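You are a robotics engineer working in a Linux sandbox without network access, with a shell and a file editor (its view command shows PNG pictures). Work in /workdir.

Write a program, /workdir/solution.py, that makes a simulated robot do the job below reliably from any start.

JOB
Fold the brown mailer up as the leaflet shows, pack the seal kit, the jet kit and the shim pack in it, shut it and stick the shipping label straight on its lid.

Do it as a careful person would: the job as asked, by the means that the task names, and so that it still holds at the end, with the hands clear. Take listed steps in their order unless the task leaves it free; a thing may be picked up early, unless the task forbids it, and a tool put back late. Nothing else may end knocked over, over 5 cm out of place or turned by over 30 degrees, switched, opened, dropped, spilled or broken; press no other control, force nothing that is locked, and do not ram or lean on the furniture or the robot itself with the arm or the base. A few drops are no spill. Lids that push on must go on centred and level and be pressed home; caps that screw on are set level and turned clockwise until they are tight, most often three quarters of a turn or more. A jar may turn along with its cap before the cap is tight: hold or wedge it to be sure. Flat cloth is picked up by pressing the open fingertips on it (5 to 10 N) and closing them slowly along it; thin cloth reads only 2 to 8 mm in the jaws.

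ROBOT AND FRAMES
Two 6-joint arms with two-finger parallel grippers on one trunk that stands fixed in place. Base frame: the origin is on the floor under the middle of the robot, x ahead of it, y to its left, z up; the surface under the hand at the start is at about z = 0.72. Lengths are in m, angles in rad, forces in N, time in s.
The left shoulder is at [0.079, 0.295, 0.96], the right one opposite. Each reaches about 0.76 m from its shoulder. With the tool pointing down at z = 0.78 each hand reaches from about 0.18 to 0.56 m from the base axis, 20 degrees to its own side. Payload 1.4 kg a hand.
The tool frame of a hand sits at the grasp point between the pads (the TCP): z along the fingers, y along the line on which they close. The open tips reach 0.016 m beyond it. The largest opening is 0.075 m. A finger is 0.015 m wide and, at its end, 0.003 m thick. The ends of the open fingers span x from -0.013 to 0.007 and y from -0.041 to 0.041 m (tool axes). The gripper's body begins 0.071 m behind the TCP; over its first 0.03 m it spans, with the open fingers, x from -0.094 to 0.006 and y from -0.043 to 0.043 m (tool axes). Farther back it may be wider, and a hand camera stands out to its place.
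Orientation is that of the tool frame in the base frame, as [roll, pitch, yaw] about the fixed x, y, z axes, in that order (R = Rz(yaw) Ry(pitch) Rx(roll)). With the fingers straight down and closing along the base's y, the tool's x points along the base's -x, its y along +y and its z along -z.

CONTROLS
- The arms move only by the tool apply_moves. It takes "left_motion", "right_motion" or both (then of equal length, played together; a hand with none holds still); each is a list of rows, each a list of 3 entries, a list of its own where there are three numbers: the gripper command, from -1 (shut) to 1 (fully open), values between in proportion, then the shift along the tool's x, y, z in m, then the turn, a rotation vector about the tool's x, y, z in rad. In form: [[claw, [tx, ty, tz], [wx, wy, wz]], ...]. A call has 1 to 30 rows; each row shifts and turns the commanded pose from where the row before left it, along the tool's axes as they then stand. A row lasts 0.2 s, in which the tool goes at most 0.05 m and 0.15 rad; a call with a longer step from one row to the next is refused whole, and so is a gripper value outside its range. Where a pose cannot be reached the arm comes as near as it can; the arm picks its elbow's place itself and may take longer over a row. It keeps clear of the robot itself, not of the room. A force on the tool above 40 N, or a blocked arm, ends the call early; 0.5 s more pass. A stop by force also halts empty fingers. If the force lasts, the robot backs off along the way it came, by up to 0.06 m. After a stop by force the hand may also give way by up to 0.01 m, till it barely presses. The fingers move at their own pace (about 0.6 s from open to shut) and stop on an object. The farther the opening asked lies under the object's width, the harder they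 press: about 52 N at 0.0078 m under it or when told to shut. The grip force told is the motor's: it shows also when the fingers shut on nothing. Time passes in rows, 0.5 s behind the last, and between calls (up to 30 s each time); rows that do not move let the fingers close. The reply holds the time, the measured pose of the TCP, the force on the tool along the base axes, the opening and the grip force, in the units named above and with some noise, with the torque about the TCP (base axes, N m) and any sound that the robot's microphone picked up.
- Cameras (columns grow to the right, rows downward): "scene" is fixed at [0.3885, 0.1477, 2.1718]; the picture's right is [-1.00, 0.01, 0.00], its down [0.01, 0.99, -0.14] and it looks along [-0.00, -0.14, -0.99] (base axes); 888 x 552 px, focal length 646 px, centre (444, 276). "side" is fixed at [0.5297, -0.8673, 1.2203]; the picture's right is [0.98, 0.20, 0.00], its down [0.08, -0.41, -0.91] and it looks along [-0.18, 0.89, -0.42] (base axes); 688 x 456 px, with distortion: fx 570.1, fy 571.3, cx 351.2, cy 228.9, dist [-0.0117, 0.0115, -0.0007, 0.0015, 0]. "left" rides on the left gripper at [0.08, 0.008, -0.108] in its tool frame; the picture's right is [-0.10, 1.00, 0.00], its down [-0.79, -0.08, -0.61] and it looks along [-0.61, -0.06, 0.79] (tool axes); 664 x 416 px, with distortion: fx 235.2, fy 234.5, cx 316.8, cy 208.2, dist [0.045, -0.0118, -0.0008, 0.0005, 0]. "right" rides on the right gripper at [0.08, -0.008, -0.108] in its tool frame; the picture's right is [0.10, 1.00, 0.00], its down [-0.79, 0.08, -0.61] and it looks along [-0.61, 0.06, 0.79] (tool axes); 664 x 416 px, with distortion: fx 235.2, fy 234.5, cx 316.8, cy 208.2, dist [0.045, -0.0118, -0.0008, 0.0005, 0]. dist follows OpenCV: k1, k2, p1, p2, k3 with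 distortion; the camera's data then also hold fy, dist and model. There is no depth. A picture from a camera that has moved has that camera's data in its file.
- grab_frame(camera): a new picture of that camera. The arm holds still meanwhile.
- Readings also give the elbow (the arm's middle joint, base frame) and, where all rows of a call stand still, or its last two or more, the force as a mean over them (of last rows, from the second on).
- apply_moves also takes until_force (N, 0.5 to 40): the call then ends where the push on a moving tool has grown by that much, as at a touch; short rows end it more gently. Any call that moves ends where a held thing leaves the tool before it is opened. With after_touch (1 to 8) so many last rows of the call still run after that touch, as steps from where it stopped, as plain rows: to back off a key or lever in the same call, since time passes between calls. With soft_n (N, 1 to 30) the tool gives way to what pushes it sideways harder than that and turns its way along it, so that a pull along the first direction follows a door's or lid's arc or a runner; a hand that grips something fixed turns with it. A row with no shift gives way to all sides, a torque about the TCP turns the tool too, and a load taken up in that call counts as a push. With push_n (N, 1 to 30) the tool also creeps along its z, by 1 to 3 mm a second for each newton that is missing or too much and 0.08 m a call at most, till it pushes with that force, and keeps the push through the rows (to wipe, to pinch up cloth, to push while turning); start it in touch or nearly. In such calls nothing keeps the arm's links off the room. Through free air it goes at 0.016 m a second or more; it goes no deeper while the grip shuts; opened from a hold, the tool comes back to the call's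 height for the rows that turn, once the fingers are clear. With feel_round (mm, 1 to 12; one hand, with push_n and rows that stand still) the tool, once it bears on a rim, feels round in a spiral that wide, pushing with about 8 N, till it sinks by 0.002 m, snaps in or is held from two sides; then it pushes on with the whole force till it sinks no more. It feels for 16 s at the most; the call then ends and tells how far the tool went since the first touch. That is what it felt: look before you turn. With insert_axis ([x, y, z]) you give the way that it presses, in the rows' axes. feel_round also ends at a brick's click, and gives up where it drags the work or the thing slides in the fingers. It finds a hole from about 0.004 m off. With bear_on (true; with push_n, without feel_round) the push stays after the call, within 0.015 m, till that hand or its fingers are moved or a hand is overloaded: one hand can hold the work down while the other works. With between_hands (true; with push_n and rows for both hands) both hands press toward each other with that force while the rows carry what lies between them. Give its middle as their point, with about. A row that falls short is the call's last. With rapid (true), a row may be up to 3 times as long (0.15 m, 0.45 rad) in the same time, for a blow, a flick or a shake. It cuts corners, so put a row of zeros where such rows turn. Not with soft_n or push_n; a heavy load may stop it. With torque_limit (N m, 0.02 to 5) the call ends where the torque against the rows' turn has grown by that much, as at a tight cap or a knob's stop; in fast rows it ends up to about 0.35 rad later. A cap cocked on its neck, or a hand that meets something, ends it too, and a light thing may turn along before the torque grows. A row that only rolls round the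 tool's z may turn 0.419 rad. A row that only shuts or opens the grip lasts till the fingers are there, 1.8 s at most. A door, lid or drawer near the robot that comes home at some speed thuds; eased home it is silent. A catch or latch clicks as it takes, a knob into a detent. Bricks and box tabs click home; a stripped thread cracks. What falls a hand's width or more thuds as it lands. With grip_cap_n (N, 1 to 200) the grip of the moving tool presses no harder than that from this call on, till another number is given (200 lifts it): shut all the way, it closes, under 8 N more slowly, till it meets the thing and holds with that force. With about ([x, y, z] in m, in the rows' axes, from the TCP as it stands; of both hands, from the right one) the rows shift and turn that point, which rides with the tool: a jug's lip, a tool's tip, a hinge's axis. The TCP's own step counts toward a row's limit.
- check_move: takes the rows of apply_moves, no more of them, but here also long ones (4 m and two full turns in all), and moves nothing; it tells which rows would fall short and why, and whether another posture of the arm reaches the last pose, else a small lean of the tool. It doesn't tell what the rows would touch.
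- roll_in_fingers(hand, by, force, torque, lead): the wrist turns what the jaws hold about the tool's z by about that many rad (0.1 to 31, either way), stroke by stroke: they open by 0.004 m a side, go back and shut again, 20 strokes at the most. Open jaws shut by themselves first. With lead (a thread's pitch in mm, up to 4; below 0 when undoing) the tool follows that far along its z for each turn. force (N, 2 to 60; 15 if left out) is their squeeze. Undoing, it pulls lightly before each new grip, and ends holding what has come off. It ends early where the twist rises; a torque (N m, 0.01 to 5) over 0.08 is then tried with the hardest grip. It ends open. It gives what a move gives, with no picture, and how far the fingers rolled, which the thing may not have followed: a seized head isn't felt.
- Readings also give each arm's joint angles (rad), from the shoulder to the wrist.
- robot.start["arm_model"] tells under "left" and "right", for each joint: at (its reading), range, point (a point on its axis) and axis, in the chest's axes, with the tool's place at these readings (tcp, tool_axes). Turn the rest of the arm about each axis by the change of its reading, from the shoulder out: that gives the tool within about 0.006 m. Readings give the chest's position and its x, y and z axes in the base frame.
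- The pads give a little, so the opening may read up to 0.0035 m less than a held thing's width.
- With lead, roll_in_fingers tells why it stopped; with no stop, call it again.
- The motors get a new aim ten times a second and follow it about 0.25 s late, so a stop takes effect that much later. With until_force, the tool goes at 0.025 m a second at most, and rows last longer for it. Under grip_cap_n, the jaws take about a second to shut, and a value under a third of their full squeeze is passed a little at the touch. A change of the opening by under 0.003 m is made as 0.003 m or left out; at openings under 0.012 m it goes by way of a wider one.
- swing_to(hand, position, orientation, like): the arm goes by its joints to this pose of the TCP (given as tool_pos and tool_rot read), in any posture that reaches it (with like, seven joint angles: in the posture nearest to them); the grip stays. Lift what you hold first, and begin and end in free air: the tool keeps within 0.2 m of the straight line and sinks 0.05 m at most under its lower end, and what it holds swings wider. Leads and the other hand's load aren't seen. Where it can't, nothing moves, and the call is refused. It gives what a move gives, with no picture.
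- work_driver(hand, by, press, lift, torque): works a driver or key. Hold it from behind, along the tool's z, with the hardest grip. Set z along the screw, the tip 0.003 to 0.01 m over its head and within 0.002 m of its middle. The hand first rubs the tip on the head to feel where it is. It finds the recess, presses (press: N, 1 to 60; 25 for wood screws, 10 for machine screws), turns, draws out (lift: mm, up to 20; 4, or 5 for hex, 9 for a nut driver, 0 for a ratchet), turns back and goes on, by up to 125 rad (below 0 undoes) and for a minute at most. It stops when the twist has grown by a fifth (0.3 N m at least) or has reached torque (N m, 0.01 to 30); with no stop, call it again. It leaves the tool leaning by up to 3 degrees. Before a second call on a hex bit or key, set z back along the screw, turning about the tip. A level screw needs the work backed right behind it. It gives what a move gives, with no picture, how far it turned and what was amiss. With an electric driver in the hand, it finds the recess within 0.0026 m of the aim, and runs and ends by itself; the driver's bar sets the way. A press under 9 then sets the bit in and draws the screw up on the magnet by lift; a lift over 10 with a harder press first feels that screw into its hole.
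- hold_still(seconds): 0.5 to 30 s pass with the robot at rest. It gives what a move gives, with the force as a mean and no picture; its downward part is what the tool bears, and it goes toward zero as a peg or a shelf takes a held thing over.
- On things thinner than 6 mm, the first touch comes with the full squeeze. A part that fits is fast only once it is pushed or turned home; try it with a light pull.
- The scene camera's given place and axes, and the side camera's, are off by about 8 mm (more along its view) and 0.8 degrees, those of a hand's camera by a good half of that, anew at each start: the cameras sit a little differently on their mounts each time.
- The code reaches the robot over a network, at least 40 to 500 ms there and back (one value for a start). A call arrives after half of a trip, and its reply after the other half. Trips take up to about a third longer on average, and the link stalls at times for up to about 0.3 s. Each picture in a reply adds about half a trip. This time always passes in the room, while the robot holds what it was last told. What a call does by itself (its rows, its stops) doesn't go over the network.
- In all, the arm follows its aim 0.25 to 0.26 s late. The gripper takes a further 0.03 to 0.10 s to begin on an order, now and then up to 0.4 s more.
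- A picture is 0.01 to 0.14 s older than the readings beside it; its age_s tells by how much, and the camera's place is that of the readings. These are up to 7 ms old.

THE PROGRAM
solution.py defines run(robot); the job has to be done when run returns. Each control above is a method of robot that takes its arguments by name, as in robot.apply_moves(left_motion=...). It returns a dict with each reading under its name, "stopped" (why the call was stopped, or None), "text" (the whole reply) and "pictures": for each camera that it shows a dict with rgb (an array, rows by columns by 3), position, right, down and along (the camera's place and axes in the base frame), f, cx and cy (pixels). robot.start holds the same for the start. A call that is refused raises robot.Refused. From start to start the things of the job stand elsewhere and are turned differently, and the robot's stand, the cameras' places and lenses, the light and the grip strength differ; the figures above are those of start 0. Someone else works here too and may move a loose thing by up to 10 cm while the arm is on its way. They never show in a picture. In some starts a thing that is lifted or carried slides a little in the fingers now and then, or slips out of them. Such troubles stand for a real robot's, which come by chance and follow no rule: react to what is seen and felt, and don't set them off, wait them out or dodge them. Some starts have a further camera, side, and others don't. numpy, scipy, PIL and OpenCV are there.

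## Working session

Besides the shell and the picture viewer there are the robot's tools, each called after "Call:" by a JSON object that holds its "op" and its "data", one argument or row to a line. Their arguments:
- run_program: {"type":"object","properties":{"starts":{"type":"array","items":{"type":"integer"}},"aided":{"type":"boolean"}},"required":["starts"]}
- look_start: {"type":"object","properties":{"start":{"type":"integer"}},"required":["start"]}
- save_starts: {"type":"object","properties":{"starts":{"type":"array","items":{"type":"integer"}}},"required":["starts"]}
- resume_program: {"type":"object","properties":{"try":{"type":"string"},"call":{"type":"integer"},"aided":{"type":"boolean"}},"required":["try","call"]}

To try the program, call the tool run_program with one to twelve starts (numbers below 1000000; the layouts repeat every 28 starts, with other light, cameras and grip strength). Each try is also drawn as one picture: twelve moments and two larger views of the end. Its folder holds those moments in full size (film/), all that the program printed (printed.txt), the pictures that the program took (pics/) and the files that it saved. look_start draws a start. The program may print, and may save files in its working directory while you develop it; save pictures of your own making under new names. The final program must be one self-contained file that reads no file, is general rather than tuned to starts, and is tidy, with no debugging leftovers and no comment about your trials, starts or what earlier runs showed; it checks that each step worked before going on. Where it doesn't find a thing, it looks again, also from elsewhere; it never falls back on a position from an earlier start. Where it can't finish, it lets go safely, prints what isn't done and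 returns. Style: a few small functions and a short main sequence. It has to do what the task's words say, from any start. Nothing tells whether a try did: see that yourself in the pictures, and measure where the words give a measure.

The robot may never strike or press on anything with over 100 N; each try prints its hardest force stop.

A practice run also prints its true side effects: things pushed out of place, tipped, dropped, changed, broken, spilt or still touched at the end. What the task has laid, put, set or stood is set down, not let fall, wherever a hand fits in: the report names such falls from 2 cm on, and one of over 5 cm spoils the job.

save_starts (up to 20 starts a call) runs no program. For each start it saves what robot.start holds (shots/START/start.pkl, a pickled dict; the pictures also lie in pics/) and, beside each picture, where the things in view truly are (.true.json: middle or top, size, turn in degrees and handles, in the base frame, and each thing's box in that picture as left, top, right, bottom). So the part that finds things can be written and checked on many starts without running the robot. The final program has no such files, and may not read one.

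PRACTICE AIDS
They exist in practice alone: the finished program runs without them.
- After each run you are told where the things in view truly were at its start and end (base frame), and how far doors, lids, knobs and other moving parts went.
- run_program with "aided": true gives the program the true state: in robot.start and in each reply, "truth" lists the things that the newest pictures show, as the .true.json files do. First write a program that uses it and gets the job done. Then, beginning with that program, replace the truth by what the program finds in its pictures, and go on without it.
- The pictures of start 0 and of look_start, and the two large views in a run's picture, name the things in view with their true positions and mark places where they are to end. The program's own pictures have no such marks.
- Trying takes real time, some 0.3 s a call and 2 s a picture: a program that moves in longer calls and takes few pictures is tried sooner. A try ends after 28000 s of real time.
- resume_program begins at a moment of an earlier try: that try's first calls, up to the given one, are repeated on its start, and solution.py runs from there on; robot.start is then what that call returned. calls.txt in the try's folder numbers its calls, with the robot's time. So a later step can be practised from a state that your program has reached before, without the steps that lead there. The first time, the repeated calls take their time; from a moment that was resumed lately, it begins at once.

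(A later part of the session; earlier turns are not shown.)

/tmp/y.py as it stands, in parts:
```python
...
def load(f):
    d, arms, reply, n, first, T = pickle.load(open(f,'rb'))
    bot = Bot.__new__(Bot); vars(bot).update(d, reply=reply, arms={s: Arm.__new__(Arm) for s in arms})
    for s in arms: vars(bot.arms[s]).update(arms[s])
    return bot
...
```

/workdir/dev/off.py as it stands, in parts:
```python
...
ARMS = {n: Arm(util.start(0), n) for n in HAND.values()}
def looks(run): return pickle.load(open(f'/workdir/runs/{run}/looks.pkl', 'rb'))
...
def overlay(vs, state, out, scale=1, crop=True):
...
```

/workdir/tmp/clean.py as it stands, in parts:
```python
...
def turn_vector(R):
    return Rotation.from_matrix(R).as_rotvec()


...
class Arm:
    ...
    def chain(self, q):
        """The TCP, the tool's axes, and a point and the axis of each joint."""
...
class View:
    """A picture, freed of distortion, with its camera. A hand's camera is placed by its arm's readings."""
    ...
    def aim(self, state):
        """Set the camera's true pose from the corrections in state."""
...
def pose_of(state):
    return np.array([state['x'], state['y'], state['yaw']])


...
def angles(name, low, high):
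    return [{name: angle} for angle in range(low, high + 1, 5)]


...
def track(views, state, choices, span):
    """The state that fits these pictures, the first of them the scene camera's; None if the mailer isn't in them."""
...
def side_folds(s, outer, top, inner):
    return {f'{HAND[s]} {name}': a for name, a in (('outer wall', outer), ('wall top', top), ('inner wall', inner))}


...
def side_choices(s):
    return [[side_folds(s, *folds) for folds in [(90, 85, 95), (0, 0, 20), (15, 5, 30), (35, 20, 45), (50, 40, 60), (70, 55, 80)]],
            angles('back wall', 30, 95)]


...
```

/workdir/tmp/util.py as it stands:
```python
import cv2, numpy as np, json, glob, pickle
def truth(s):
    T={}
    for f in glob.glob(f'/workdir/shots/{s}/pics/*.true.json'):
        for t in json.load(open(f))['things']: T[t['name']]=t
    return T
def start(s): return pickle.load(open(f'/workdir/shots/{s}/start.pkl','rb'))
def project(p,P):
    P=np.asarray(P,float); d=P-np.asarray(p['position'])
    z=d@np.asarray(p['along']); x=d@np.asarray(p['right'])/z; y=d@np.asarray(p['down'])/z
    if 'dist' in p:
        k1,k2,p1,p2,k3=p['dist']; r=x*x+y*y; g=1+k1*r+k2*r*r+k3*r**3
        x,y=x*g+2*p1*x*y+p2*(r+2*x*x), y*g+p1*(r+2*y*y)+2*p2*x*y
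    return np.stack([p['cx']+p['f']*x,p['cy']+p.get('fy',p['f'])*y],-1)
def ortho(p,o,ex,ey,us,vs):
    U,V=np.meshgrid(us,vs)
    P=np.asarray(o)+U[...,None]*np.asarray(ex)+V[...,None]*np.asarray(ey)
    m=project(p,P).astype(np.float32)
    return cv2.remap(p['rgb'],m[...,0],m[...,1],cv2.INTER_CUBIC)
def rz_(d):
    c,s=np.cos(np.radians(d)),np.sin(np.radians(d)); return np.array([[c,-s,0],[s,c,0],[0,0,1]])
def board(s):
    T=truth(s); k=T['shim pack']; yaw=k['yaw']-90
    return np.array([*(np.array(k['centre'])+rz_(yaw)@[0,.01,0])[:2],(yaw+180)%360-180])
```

View /workdir/tmp/v.png

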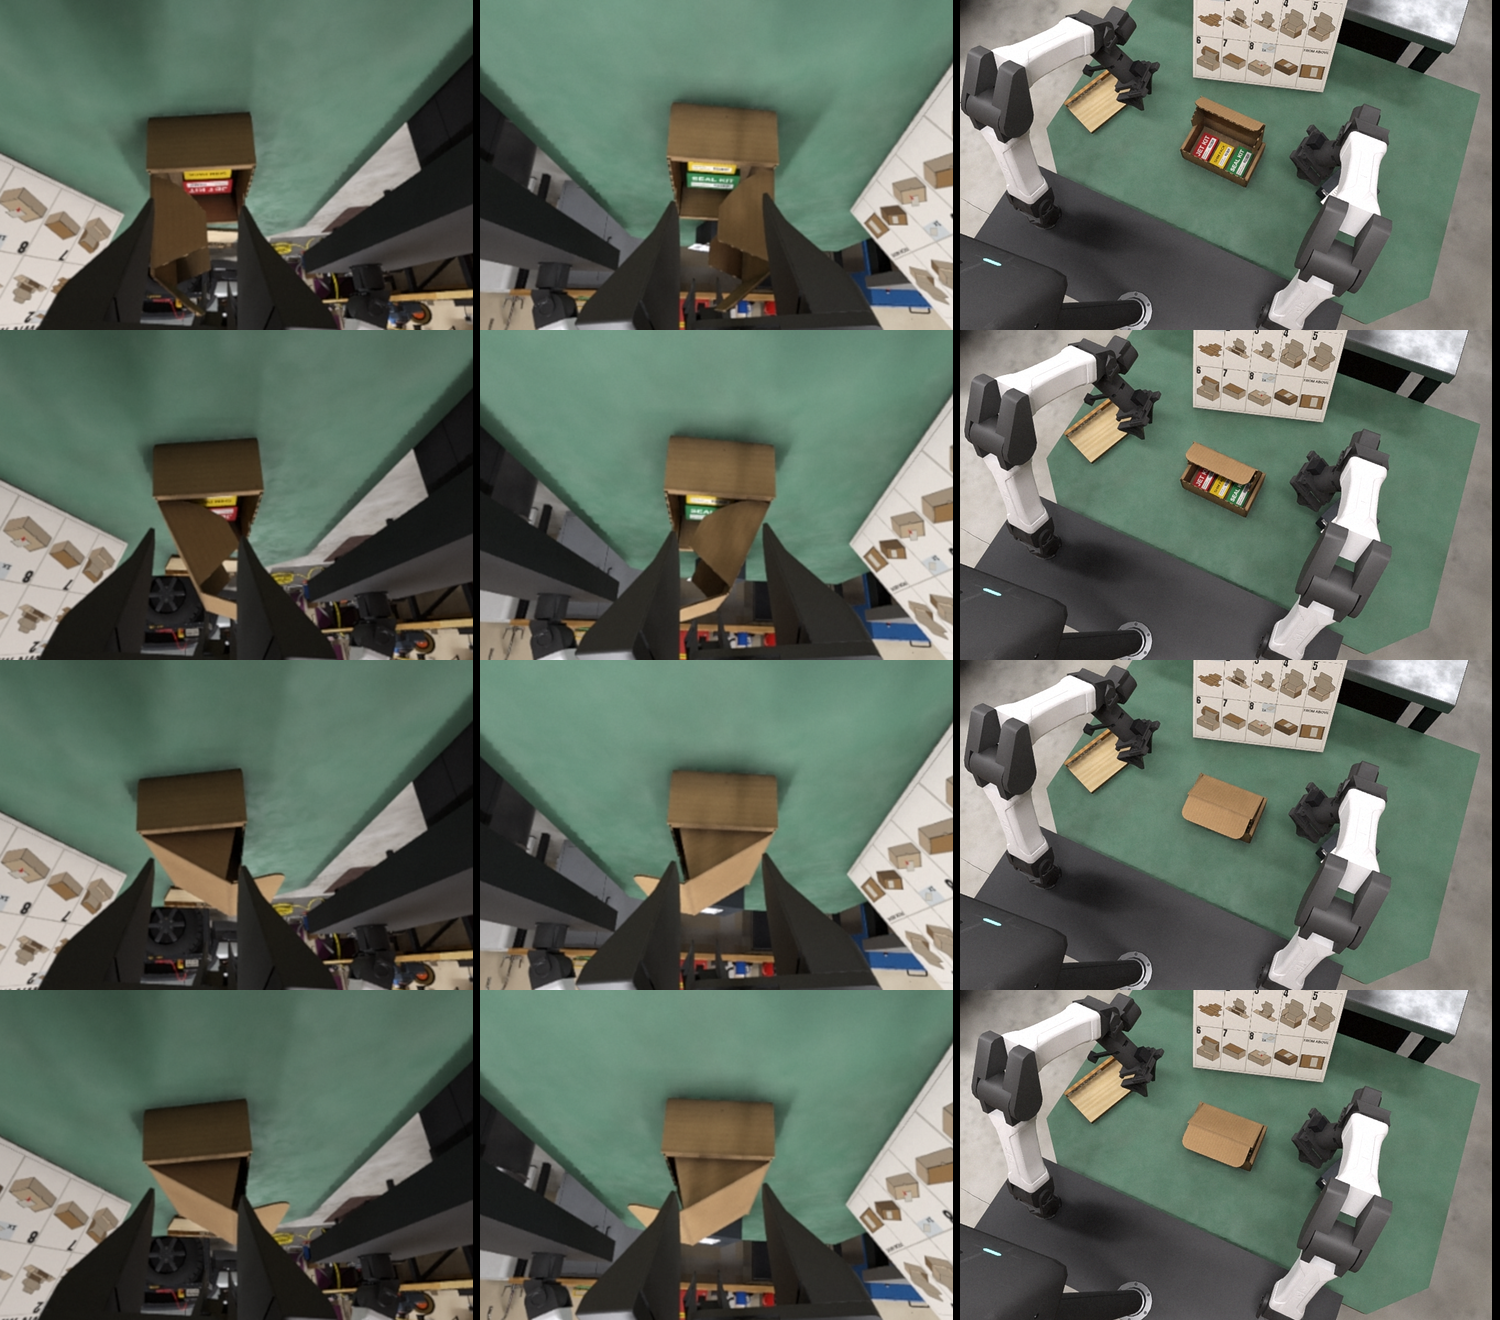

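```bash
cd /workdir; cat dev/off.py; cat runs/110_start112/pics/428_right.json | cut -c1-600; ls runs/111_start112/ | grep ck_s; ls runs/111_start104 | grep ck_ | tr '\n' ' '; dev/lg 111_start104 9 9 | cut -c1-200 | head -40
```

```text
"""offline access to a run's pictures: from off import *"""
import sys, glob, json, pickle, os, time
sys.path.insert(0, '/workdir/tmp')
exec(''.join(open(f).read() for f in sorted(glob.glob('/workdir/src/*.py'))))
import util
def files(run): return [f for f in sorted(glob.glob(f'/workdir/runs/{run}/pics/*.png')) if not os.path.basename(f).startswith('000')]
def rgb(run, seq): return cv2.imread(files(run)[seq - 1])[..., ::-1].copy()
def pic(run, seq):
    f = files(run)[seq - 1]; p = json.load(open(f[:-3] + 'json')); p['rgb'] = rgb(run, seq); return p
ARMS = {n: Arm(util.start(0), n) for n in HAND.values()}
def looks(run): return pickle.load(open(f'/workdir/runs/{run}/looks.pkl', 'rb'))
def views(run, L):
    return [View({**m, 'rgb': rgb(run, m['seq'])}, name, ARMS.get(name), q).aim(L['state']) for m, name, q in L['views']]
def overlay(vs, state, out, scale=1, crop=True):
    ims = []
    for v in vs:
        v.aim(state); im = np.clip(v.rgb, 0, 255).astype(np.uint8)[..., ::-1].copy()
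        P = [v.project(place(o, pose_of(state))) for o in outlines(state)]
        for p in P: cv2.polylines(im, [np.round(p * 16).astype(np.int32)], True, (255, 0, 255), 1, cv2.LINE_AA, 4)
        if v.name == 'scene':
            c = np.concatenate(P).mean(0).astype(int); im = cv2.resize(im[max(c[1] - 104, 0):max(c[1] - 104, 0) + 208, c[0] - 166:c[0] + 166], (664, 416))
        ims.append(im)
    cv2.imwrite(out, cv2.resize(np.hstack(ims), None, fx=scale, fy=scale, interpolation=cv2.INTER_AREA))
{"position": [0.4307, -0.3598, 0.9498], "right": [-0.9997, 0.0273, -0.0051], "down": [0.0036, 0.3104, 0.9506], "along": [0.0275, 0.9502, -0.3103], "f": 235.2, "cx": 316.8, "cy": 208.2, "fy": 234.5, "dist": [0.045, -0.0118, -0.0008, 0.0005, 0], "model": "radial", "age_s": 0.037}
ck_s10_559.8.pkl
ck_s11_624.3.pkl
ck_s12_657.6.pkl
ck_s13_779.7.pkl
ck_s14_846.8.pkl
ck_s15_863.5.pkl
ck_s16_877.0.pkl
ck_s17_911.3.pkl
ck_s18_962.1.pkl
ck_s1_25.5.pkl
ck_s2_52.1.pkl
ck_s3_81.7.pkl
ck_s4_166.4.pkl
ck_s5_245.5.pkl
ck_s6_276.7.pkl
ck_s7_371.1.pkl
ck_s8_431.3.pkl
ck_s9_449.1.pkl
ck_c_100.8.pkl ck_c_1060.3.pkl ck_c_126.9.pkl ck_c_153.7.pkl ck_c_180.2.pkl ck_c_206.8.pkl ck_c_229.3.pkl ck_c_251.5.pkl ck_c_279.0.pkl ck_c_301.4.pkl ck_c_337.7.pkl ck_c_363.0.pkl ck_c_389.5.pkl ck_c_408.5.pkl ck_c_430.5.pkl ck_c_464.2.pkl ck_c_498.2.pkl ck_c_519.7.pkl ck_c_538.6.pkl ck_c_551.9.pkl ck_c_596.8.pkl ck_c_612.7.pkl ck_c_63.4.pkl ck_c_673.8.pkl ck_c_695.6.pkl ck_c_713.3.pkl ck_c_760.7.pkl ck_c_800.7.pkl ck_c_82.2.pkl ck_c_841.2.pkl ck_c_879.5.pkl ck_c_918.2.pkl ck_c_939.0.pkl ck_c_955.5.pkl ck_c_997.8.pkl ck_s10_596.8.pkl ck_s11_673.8.pkl ck_s12_713.3.pkl ck_s13_841.2.pkl ck_s14_918.2.pkl ck_s15_939.0.pkl ck_s16_955.5.pkl ck_s17_997.8.pkl ck_s18_1060.3.pkl ck_s1_29.4.pkl ck_s2_63.4.pkl ck_s3_100.8.pkl ck_s4_206.8.pkl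 ck_s5_301.4.pkl ck_s6_337.7.pkl ck_s7_430.5.pkl ck_s8_498.2.pkl ck_s9_538.6.pkl ==== 9 roll the left side call 212 sim 539 real 1443
216 547s take_ear:1088 R 98,64,56 e-1,-1,1 F-0,-0,1 w2 M-1,-2,2/-0 rbe=90
217 550s act:1299 R 98,24,42 e-1,-5,-2 F-0,1,3 w2 M-1,-1,1/-1 B=82
   LOOK#20 pic75 398,-40/-90.0 moved 1,0/-1.4 err 2,-0/-0.0 B 83>81(82)
221 560s roll_side:1256 L -192,-12,34 e8,3,9 F-2,1,-1 w0 R 96,22,40 e-3,-6,-2 F0,0,3 w2 M-0,-5,2/1 B=84 low=9 lwt=10 liw=43
222 564s roll_side:1259 L -116,2,98 e8,-6,1 F-2,-2,0 w30 R 94,22,40 e-4,-6,-3 F1,-0,4 w2 M-2,-4,2/1 low=86 lwt=5 liw=29
223 565s roll_side:1259 L -105,2,79 e-1,-6,-3 F-2,-1,5 w60 R 93,22,40 e-5,-6,-2 F2,0,4 w2 M-2,-4,1/1 low=91 lbe=94 lfe=93 lwt=36 liw=53
224 567s roll_side:1259 L -101,-4,45 e-10,-12,-11 F-0,1,3 w66 R 87,20,41 e-12,-6,-0 F1,0,6 w2 M-8,-11,3/4/T1 low=87 lbe=91 lfe=89 lwt=60 liw=77
225 568s roll_side:1259 L -113,1,24 e-21,-7,-7 F2,-0,0 w50 R 90,21,42 e-9,-4,2 F-1,-2,11 w2 M-9,-10,4/3/T1 low=89 lwt=66 liw=100
226 570s roll_side:1259 L -102,5,21 e-4,-3,-0 F2,2,-1 w20 R 92,21,42 e-7,-4,2 F-1,-2,10 w2 M-8,-7,3/2/T1 liw=108
227 573s roll_side:1261 L -100,19,22 e2,-3,2 F-4,-2,4 w10 M-3,-1,3/-1/T2 rbe=88 rfe=89 liw=115
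228 576s latch_side:1272 L -101,20,20 e1,-2,5 F0,-2,19 w15 TAB 93.07,2.15 o90.1 t69.0 B84.2? F83.8? gap 15.0>15.0 g2 M-3,-1,3/-1/T1 lwt=69 liw=108
229 579s latch_side:1277 L -100,22,22 e2,0,7 F-1,-1,4 w13 TAB 94.98,2.07 o90.4 t68.6 B84.2? F83.8? gap 12.6>12.6 g4 M-3,-1,3/-1/T1 lfe=91 liw=110
230 !! latch_side:1279 stopped in row 1 (left hand): the held thing left the tool; the commanded pose is now the  
233 !! latch_side:1279  heard: click, click
233 585s latch_side:1279 L -103,19,16 e-1,-3,1 F0,-0,24 w12 TAB 96.98,0.48 o90.0 t82.9 B84.2? F83.8? gap 12.6>11.9 g1 M-3,-0,3/-1/T1 lwt=83 liw=97
234 588s latch_side:1281 L -103,19,16 e-1,-3,1 F1,0,23 w15 TAB 97.33,0.33 o89.6 t84.6 B84.2? F83.8? gap 15.0>15.0 g0 M-3,-0,2/-1/T1 lwt=85 liw=96
235 590s latch_side:1282 L -100,-19,98 e2,1,-2 F2,2,-2 w30 TAB 95.94,0.40 o89.6 t84.1 B84.2? F83.8? gap 30.0>30.1 g0 M-3,-0,2/-1/T1
236 593s act:1304 R 100,-5,119 e1,0,-1 F0,2,-4 w30 M-3,-1,1/-2 F=87
   LOOK#21 pic78 398,-37/-91.6 moved -0,4/-1.6 err 1,0/0.4 low 90>90(90) lwt 85>85(84) liw 95>95(95) B 90>85(84?)
==== 10 roll the right side call 237 sim 597 real 1646
```

```bash
cd /workdir; for r in 103 104 105 106 108 111; do dev/lat $r; done | awk '{n=0; for(i=5;i<=NF;i++) if($i~/N,w/) n++; printf "%s%s %s %s:%d | ", $1,$2,$3,$4,(n-4)/2}' | fold -w 220; echo; for r in runs/10[3-8]_start* runs/111_start*; do grep -A22 "==== 16" $r/log.txt 2>/dev/null | grep -o "\(LID\|TK\)=[0-9]*" | tr '\n' ' ' | sed "s|^|${r:5} |" | sed 's/LID=/L/g; s/TK=/t/g'; echo; done | grep . | cut -c1-130
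```

```text
22L B84 F86:1 | 22R B86 F87:3 | 52L B83 F87:0 | 52R B86 F87:3 | 53L B83 F87:2 | 53R B86 F88:4 | 54L B84 F86:4 | 54R B87 F88:3 | 55L B85 F86:3 | 55R B89 F88:3 | 57L B83 F87:3 | 57R B87 F87:-1 | 57R B90 F88:-1 | 57R B90 F8
8:3 | 59L B85 F88:3 | 59R B89 F88:3 | 62L B84 F87:3 | 62R B88 F87:5 | 64L B85 F87:5 | 64R B89 F87:3 | 65L B80 F88:5 | 65R B87 F88:1 | 67L B84 F86:9 | 67R B86 F88:1 | 68L B84 F87:4 | 68R B87 F88:1 | 70L B84 F86:2 | 70R B8
8 F88:2 | 56L B83 F86:8 | 56R B87 F88:2 | 58L B83 F87:5 | 58R B86 F87:2 | 60L B83 F87:10 | 60R B86 F88:3 | 61L B85 F86:6 | 61R B85 F88:10 | 63L B85 F87:3 | 63R B88 F87:1 | 66L B85 F86:1 | 66R B87 F88:8 | 69L B84 F88:2 | 
69R B89 F88:3 | 71L B85 F88:7 | 71R B89 F88:4 | 73L B85 F86:7 | 73R B90 F88:4 | 74L B83 F88:3 | 74R B86 F88:1 | 75L B86 F87:1 | 75R B88 F87:4 | 104L B84 F84:1 | 104R B86 F87:4 | 107L B87 F82:8 | 107R B90 F88:2 | 112L B86
 F82:13 | 112R B90 F88:3 | 
106_start52 t53 L42 t71 t69 L47 t71 t88 t106 L49 t114 L57 t116 L64 t114 L73 t111 L78 t99 L80 L92 t88 
106_start53 L42 t72 L45 t74 t88 t103 t114 L54 L62 L72 t110 L77 t100 L79 L91 t88 
106_start54 t52 L43 t68 t66 L47 t68 t84 t100 L49 t109 L59 L67 t108 L75 t103 t100 L80 t98 L91 t88 
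106_start55 L46 t68 t65 L49 t70 t86 t105 t115 L56 L63 L72 L76 t100 L81 t97 L92 t88 
106_start57 L44 t66 t64 L48 t67 t84 t101 t110 L56 L65 L73 t106 t101 L80 t98 L92 t88 
106_start59 L44 t68 L46 t71 t86 t101 t111 L56 L63 L73 t106 L76 t100 L80 t98 L91 t88 
106_start62 L23 L45 t67 L48 t72 t87 t105 t114 L56 t116 L63 L72 L76 t100 L82 t97 L91 t88 
106_start65 L44 t67 L49 t69 t86 t104 t114 L57 L63 t115 L72 t113 L78 t100 L81 t97 L91 t88 
106_start67 L23 L44 t70 t68 L48 t72 t88 t106 t117 L57 L63 L71 L76 t100 L81 t97 L91 t88 
106_start68 t54 L42 t73 t70 L47 t72 t88 t106 t113 L54 t115 L62 L71 t112 L77 t100 L82 t97 L91 t88 
106_start70 L24 t53 L44 t72 t70 L49 t88 t106 t114 L57 L65 L74 t110 L77 t100 L84 t96 L92 t88 
108_start56 L23 t52 L44 t71 t69 L48 t72 t86 t103 L50 t112 L61 t110 L69 t108 L75 t103 L77 t100 L84 t96 L91 t88 
108_start58 L24 t53 L44 t71 t70 L47 t73 t88 t106 t114 L57 t116 L63 L72 t114 L76 t101 L81 t98 L91 t88 
108_start60 L44 t66 L46 t64 L50 t67 t83 t101 L52 t107 L59 L68 t106 L75 t103 t100 L80 t98 L92 t88 
108_start61 L42 t73 L46 t88 t104 L47 t112 L56 L66 t109 L75 t104 t100 L81 t97 L92 t88 
108_start63 L25 L46 t59 L49 t61 t78 t97 t110 L55 L63 L73 t108 L77 t100 L81 t98 L91 t88 
108_start66 L24 t49 L45 t64 t62 L50 t64 t80 t98 t108 L59 L68 t106 L75 t103 L76 t100 L81 t97 L91 t88 
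108_start69 L45 t68 L48 t70 t86 t104 L46 t116 L55 L61 t119 L69 L76 t101 L81 t98 L91 t88 
108_start71 L24 t51 L45 t64 t60 L49 t65 t81 t99 t110 L57 t112 L64 L74 t107 t101 L81 t97 L91 t88 
108_start73 L45 t66 t64 L50 t83 t100 t109 L60 L66 L75 t105 L76 t100 L80 t98 L91 t88 
108_start74 L23 t52 L44 t70 t68 L48 t71 t88 t106 t116 L56 L63 L73 t112 L78 t100 L82 t96 L92 t88 
108_start75 L43 t71 L46 t73 t88 t106 t117 L53 t119 L60 L68 L76 t101 L80 t98 L91 t88 
111_start104 t54 L42 t71 L43 t68 L45 t72 t86 t104 t112 L53 t114 L62 L71 t110 L75 t101 L78 t99 L91 t88 
111_start107 L24 L45 t66 t65 L49 t69 t85 t102 t113 L58 L64 L73 t111 L76 t100 L82 t97 L91 t88 
111_start112 L46 t70 t67 L50 t84 t104 t113 L58 L65 L74 t111 L76 t100 L81 t98 L91 t88 
```

```bash
cd /workdir; for r in runs/106_start* runs/108_start* runs/111_start*; do awk '/^==== 6/{p=1}/^==== 9/{p=0}p' $r/log.txt | grep -o " F=[0-9]*\|==== [0-9]" | tr -d '\n' | sed "s|^|${r:5} |; s/ F=/ /g; s/==== / |/g"; echo; done | cut -c1-170; dev/lg 111_start112 6 6 | tail -12 | cut -c1-170;  dev/lg 108_start75 6 6 | tail -12 | cut -c1-170
```

```text
106_start52  |6 2 16 52 87 86 129 138 144 90 |7 87 |8
106_start53  |6 15 51 86 84 128 139 145 90 |7 87 |8
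106_start54  |6 2 16 51 87 129 138 143 89 |7 87 86 |8
106_start55  |6 14 15 63 29 52 86 128 136 140 88 86 |7 |8
106_start57  |6 2 42 17 51 87 89 129 138 143 90 |7 87 |8
106_start59  |6 13 14 59 28 52 88 129 137 141 89 88 |7 |8
106_start62  |6 2 12 57 25 52 88 129 137 142 88 |7 87 |8
106_start64  |6 14 16 65 31 53 88 87 129 136 141 88 |7 87 |8
106_start65  |6 8 10 52 22 51 88 129 137 143 89 |7 88 |8
106_start67  |6 13 58 26 52 88 129 137 142 89 |7 86 |8
106_start68  |6 16 51 87 129 138 145 90 |7 87 |8
106_start70  |6 12 54 23 52 89 130 137 142 88 |7 86 |8
108_start56  |6 15 51 86 85 128 138 144 90 |7 87 86 |8
108_start58  |6 3 42 17 53 88 129 138 143 90 |7 87 |8
108_start60  |6 2 9 52 22 51 88 130 138 143 89 |7 87 |8
108_start61  |6 2 15 16 64 30 53 89 86 129 137 141 88 |7 86 |8
108_start63  |6 2 12 56 25 50 88 128 137 143 89 |7 87 |8
108_start66  |6 12 56 25 50 86 128 137 141 88 |7 86 |8
108_start69  |6 13 15 63 29 53 88 130 137 142 88 |7 |8
108_start71  |6 15 61 29 52 88 128 137 142 88 |7 |8

108_start73  |6 12 56 24 51 86 128 136 140 86 |7 |8
108_start74  |6 2 15 52 87 86 129 139 144 90 |7 88 |8
108_start75  |6 2 15 17 63 29 53 87 128 136 140 87 |7 |8
111_start104  |6 14 58 27 52 89 129 137 141 86 |7 84 |8
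111_start107  |6 14 16 63 29 53 88 87 128 137 140 84 |7 82 |8
111_start112  |6 14 16 60 27 52 87 128 136 140 84 |7 82 |8
172 344s overfold_front_wall:1151 L -27,-91,47 e4,1,-1 F1,-0,2 w2 M10,6,6/0/T4 F=52
173 346s overfold_front_wall:1157 L -30,-66,51 e0,-4,-6 F-3,-7,3 w2 M9,7,5/-1/T2 F=87
174 348s overfold_front_wall:1159 L -22,-151,53 e3,-4,-4 F1,2,1 w2 M13,-76,5/0/T3
175 351s overfold_front_wall:1162 L -28,-20,37 e2,5,-7 F-0,-3,4 w2 M10,25,1/-2 F=128
   LOOK#15 pic63 352,11/-92.3 moved 11,-6/-1.2 err -14,4/0.7
179 358s press:991 R 122,35,6 e2,-1,3 F-3,-1,24 w75 M4,14,2/-1
180 360s overfold_front_wall:1166 L -33,-11,26 e-3,4,-9 F2,-0,4 w20 M3,18,2/-2 F=136 rfe=-2 lfe=-2
181 361s overfold_front_wall:1167 L -34,-4,28 e-4,-0,-7 F3,-1,10 w33 M3,18,1/-2 F=140 rfe=-6 lfe=-6
182 365s overfold_front_wall:1168 L -30,-49,56 e0,-0,-1 F3,5,-1 w32 M3,18,2/-2 F=84
183 366s overfold_front_wall:1170 L -31,-62,126 e-0,-0,-4 F0,-1,-1 w50 M3,18,2/-2
   LOOK#16 pic66 357,14/-93.4 moved 5,2/-1.1 err -13,7/0.6 F 88>84(84?) rfe -40>-5(-6) lfe -40>-6(-6)
==== 7 fold the front ears call 184 sim 371 real 1008
175 354s overfold_front_wall:1138 R 27,-93,48 e-3,-2,-1 F-2,2,1 w2 M-4,9,5/-0/T4 B=40 F=53
176 356s overfold_front_wall:1144 R 30,-66,50 e-0,-5,-7 F2,-4,1 w2 M-3,10,4/1/T2 F=87
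177 359s overfold_front_wall:1146 R 29,-174,55 e-2,-3,-2 F-1,3,2 w2 M-3,-95,5/-0/T3
178 361s overfold_front_wall:1149 R 29,-20,37 e-1,5,-7 F1,-7,5 w2 M-4,27,1/1 F=128
   LOOK#15 pic62 355,-11/-88.6 moved 12,1/0.2 err -14,-3/-0.6
182 369s press:978 L -117,33,4 e0,-3,1 F-3,-1,20 w75 M-3,15,1/1
183 371s overfold_front_wall:1153 R 30,-14,26 e0,-0,-9 F-1,-5,5 w21 M-2,16,1/2 rfe=-4 F=136 lfe=-4
184 372s overfold_front_wall:1154 R 32,-7,28 e2,-4,-7 F-2,-1,8 w33 M-2,16,1/2 rfe=-10 F=140 lfe=-10
185 376s overfold_front_wall:1155 R 30,-50,58 e1,-1,0 F-2,2,-1 w32 M-2,16,1/2 rfe=-31 F=87 lfe=-31
186 377s overfold_front_wall:1157 R 31,-63,127 e1,-1,-3 F-0,1,-2 w50 M-2,16,1/2
   LOOK#16 pic65 357,-11/-87.8 moved 3,-0/0.8 err -13,-2/-0.8 F 88>87(86?) rfe -40>-30(-31) lfe -40>-30(-31)
==== 7 fold the front ears call 187 sim 382 real 984
```

```bash
cd /workdir/dev; cat >> off.py <<'EOF'

def clean_view(run, n, ck, state):
    """picture number n of a clean run; the arm's readings are solved from the camera's pose with the checkpoint's mount"""
    from scipy.optimize import least_squares
    f = glob.glob(f'/workdir/runs/{run}/pics/{n:03d}_*.png')[0]; name = f[:-4].split('_')[-1]
    p = json.load(open(f[:-3] + 'json')); p['rgb'] = cv2.imread(f)[..., ::-1].copy()
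    if name == 'scene': return View(p, name).aim(state)
    m, _, q0 = next(v for L in looks(ck)[::-1] for v in L['views'] if v[1] == name); arm = ARMS[name]
    ax = lambda m: np.array([m[k] for k in ('right', 'down', 'along')]).T
    p0, R0 = arm.chain(q0)[:2]; mp, mR = R0.T @ (np.array(m['position']) - p0), R0.T @ ax(m)
    def res(q):
        t, R = arm.chain(q)[:2]; return np.r_[t + R @ mp - p['position'], .1 * turn_vector(R @ mR @ ax(p).T)]
    return View(p, name, arm, least_squares(res, q0).x).aim(state)
def ckstate(run, step): return pickle.load(open(glob.glob(f'/workdir/runs/{run}/ck_s{step}_*')[0], 'rb'))[0]['state']
EOF
cat > /tmp/x.py <<'EOF'
from off import *
def show(st,*k): print(np.round(pose_of(st)*[1000,1000,1],1), {n:round(float(st[n])) for n in k})
st=ckstate('111_start112',15)
for n,ch in [(420,[angles('tuck',0,70),angles('lid',-10,20)]),(427,[angles('lid',0,50),angles('tuck',30,70)])]+[(n,[angles('lid',0,90),angles('tuck',30,100)]) for n in (446,465,484,503)]:
    vs=[clean_view('110_start112',n+i,'111_start112',st) for i in range(3)]
    st=track(vs,st,ch+[angles('left wing',70,110),angles('right wing',70,110)],.12); print(n,end=' '); show(st,'lid','tuck','left wing','right wing')
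    if n==446: overlay(vs,st,'/workdir/tmp/v1.png',.75)
st=ckstate('111_start104',9); st.update({'back wall':83}); ims=[]
vs=[clean_view('110_start104',n,'111_start104',st) for n in (241,242)]
st=track(vs,st,[angles('back wall',70,95),angles('front wall',70,95)],.12); show(st,'back wall','front wall')
st.update({**side_folds(-1,90,85,95),'back wall':90,'front wall':90})
for n in 351,384,394,404:
    if n==384: st.update({**side_folds(1,90,85,95),'y':0})
    vs=[clean_view('110_start104',n+i,'111_start104',st) for i in range(3)]
    st=track(vs,st,side_choices(-1)+side_choices(1)+[angles('front wall',70,95)],.12); print(n,end=' '); show(st,'back wall','front wall',*side_folds(-1,0,0,0),*side_folds(1,0,0,0))
    overlay(vs,st,'/workdir/tmp/v2.png',.75); ims.append(cv2.imread('/workdir/tmp/v2.png'))
cv2.imwrite('/workdir/tmp/v.png',np.vstack([cv2.imread('/workdir/tmp/v1.png')]+ims[:3]))
EOF
PYTHONPATH=$PYTHONPATH:. python /tmp/x.py
```

```text
420 [418.9   1.7 -91.6] {'lid': 4, 'tuck': 43, 'left wing': 94, 'right wing': 95}
427 [418.6   2.7 -91.6] {'lid': 24, 'tuck': 47, 'left wing': 92, 'right wing': 82}
446 [428.3   0.  -88.1] {'lid': 58, 'tuck': 40, 'left wing': 100, 'right wing': 110}
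465 [433.    2.1 -87.6] {'lid': 59, 'tuck': 40, 'left wing': 100, 'right wing': 100}
484 [437.8   4.6 -87.7] {'lid': 59, 'tuck': 40, 'left wing': 80, 'right wing': 110}
503 [443.1   6.8 -87.5] {'lid': 59, 'tuck': 39, 'left wing': 110, 'right wing': 110}
[391.5 -34.8 -92.5] {'back wall': 80, 'front wall': 85}
351 [392.7 -40.6 -94.1] {'back wall': 82, 'front wall': 87, 'left outer wall': 90, 'left wall top': 84, 'left inner wall': 95, 'right outer wall': 2, 'right wall top': -1, 'right inner wall': 20}
384 [394.9  -3.6 -89.8] {'back wall': 86, 'front wall': 89, 'left outer wall': 52, 'left wall top': 40, 'left inner wall': 60, 'right outer wall': 90, 'right wall top': 84, 'right inner wall': 95}
394 [403.1  -1.5 -80.4] {'back wall': 86, 'front wall': 89, 'left outer wall': 50, 'left wall top': 43, 'left inner wall': 65, 'right outer wall': 90, 'right wall top': 84, 'right inner wall': 95}
404 [418.6 -68.8 -78.8] {'back wall': 87, 'front wall': 90, 'left outer wall': 15, 'left wall top': 10, 'left inner wall': 30, 'right outer wall': 90, 'right wall top': 85, 'right inner wall': 95}
```

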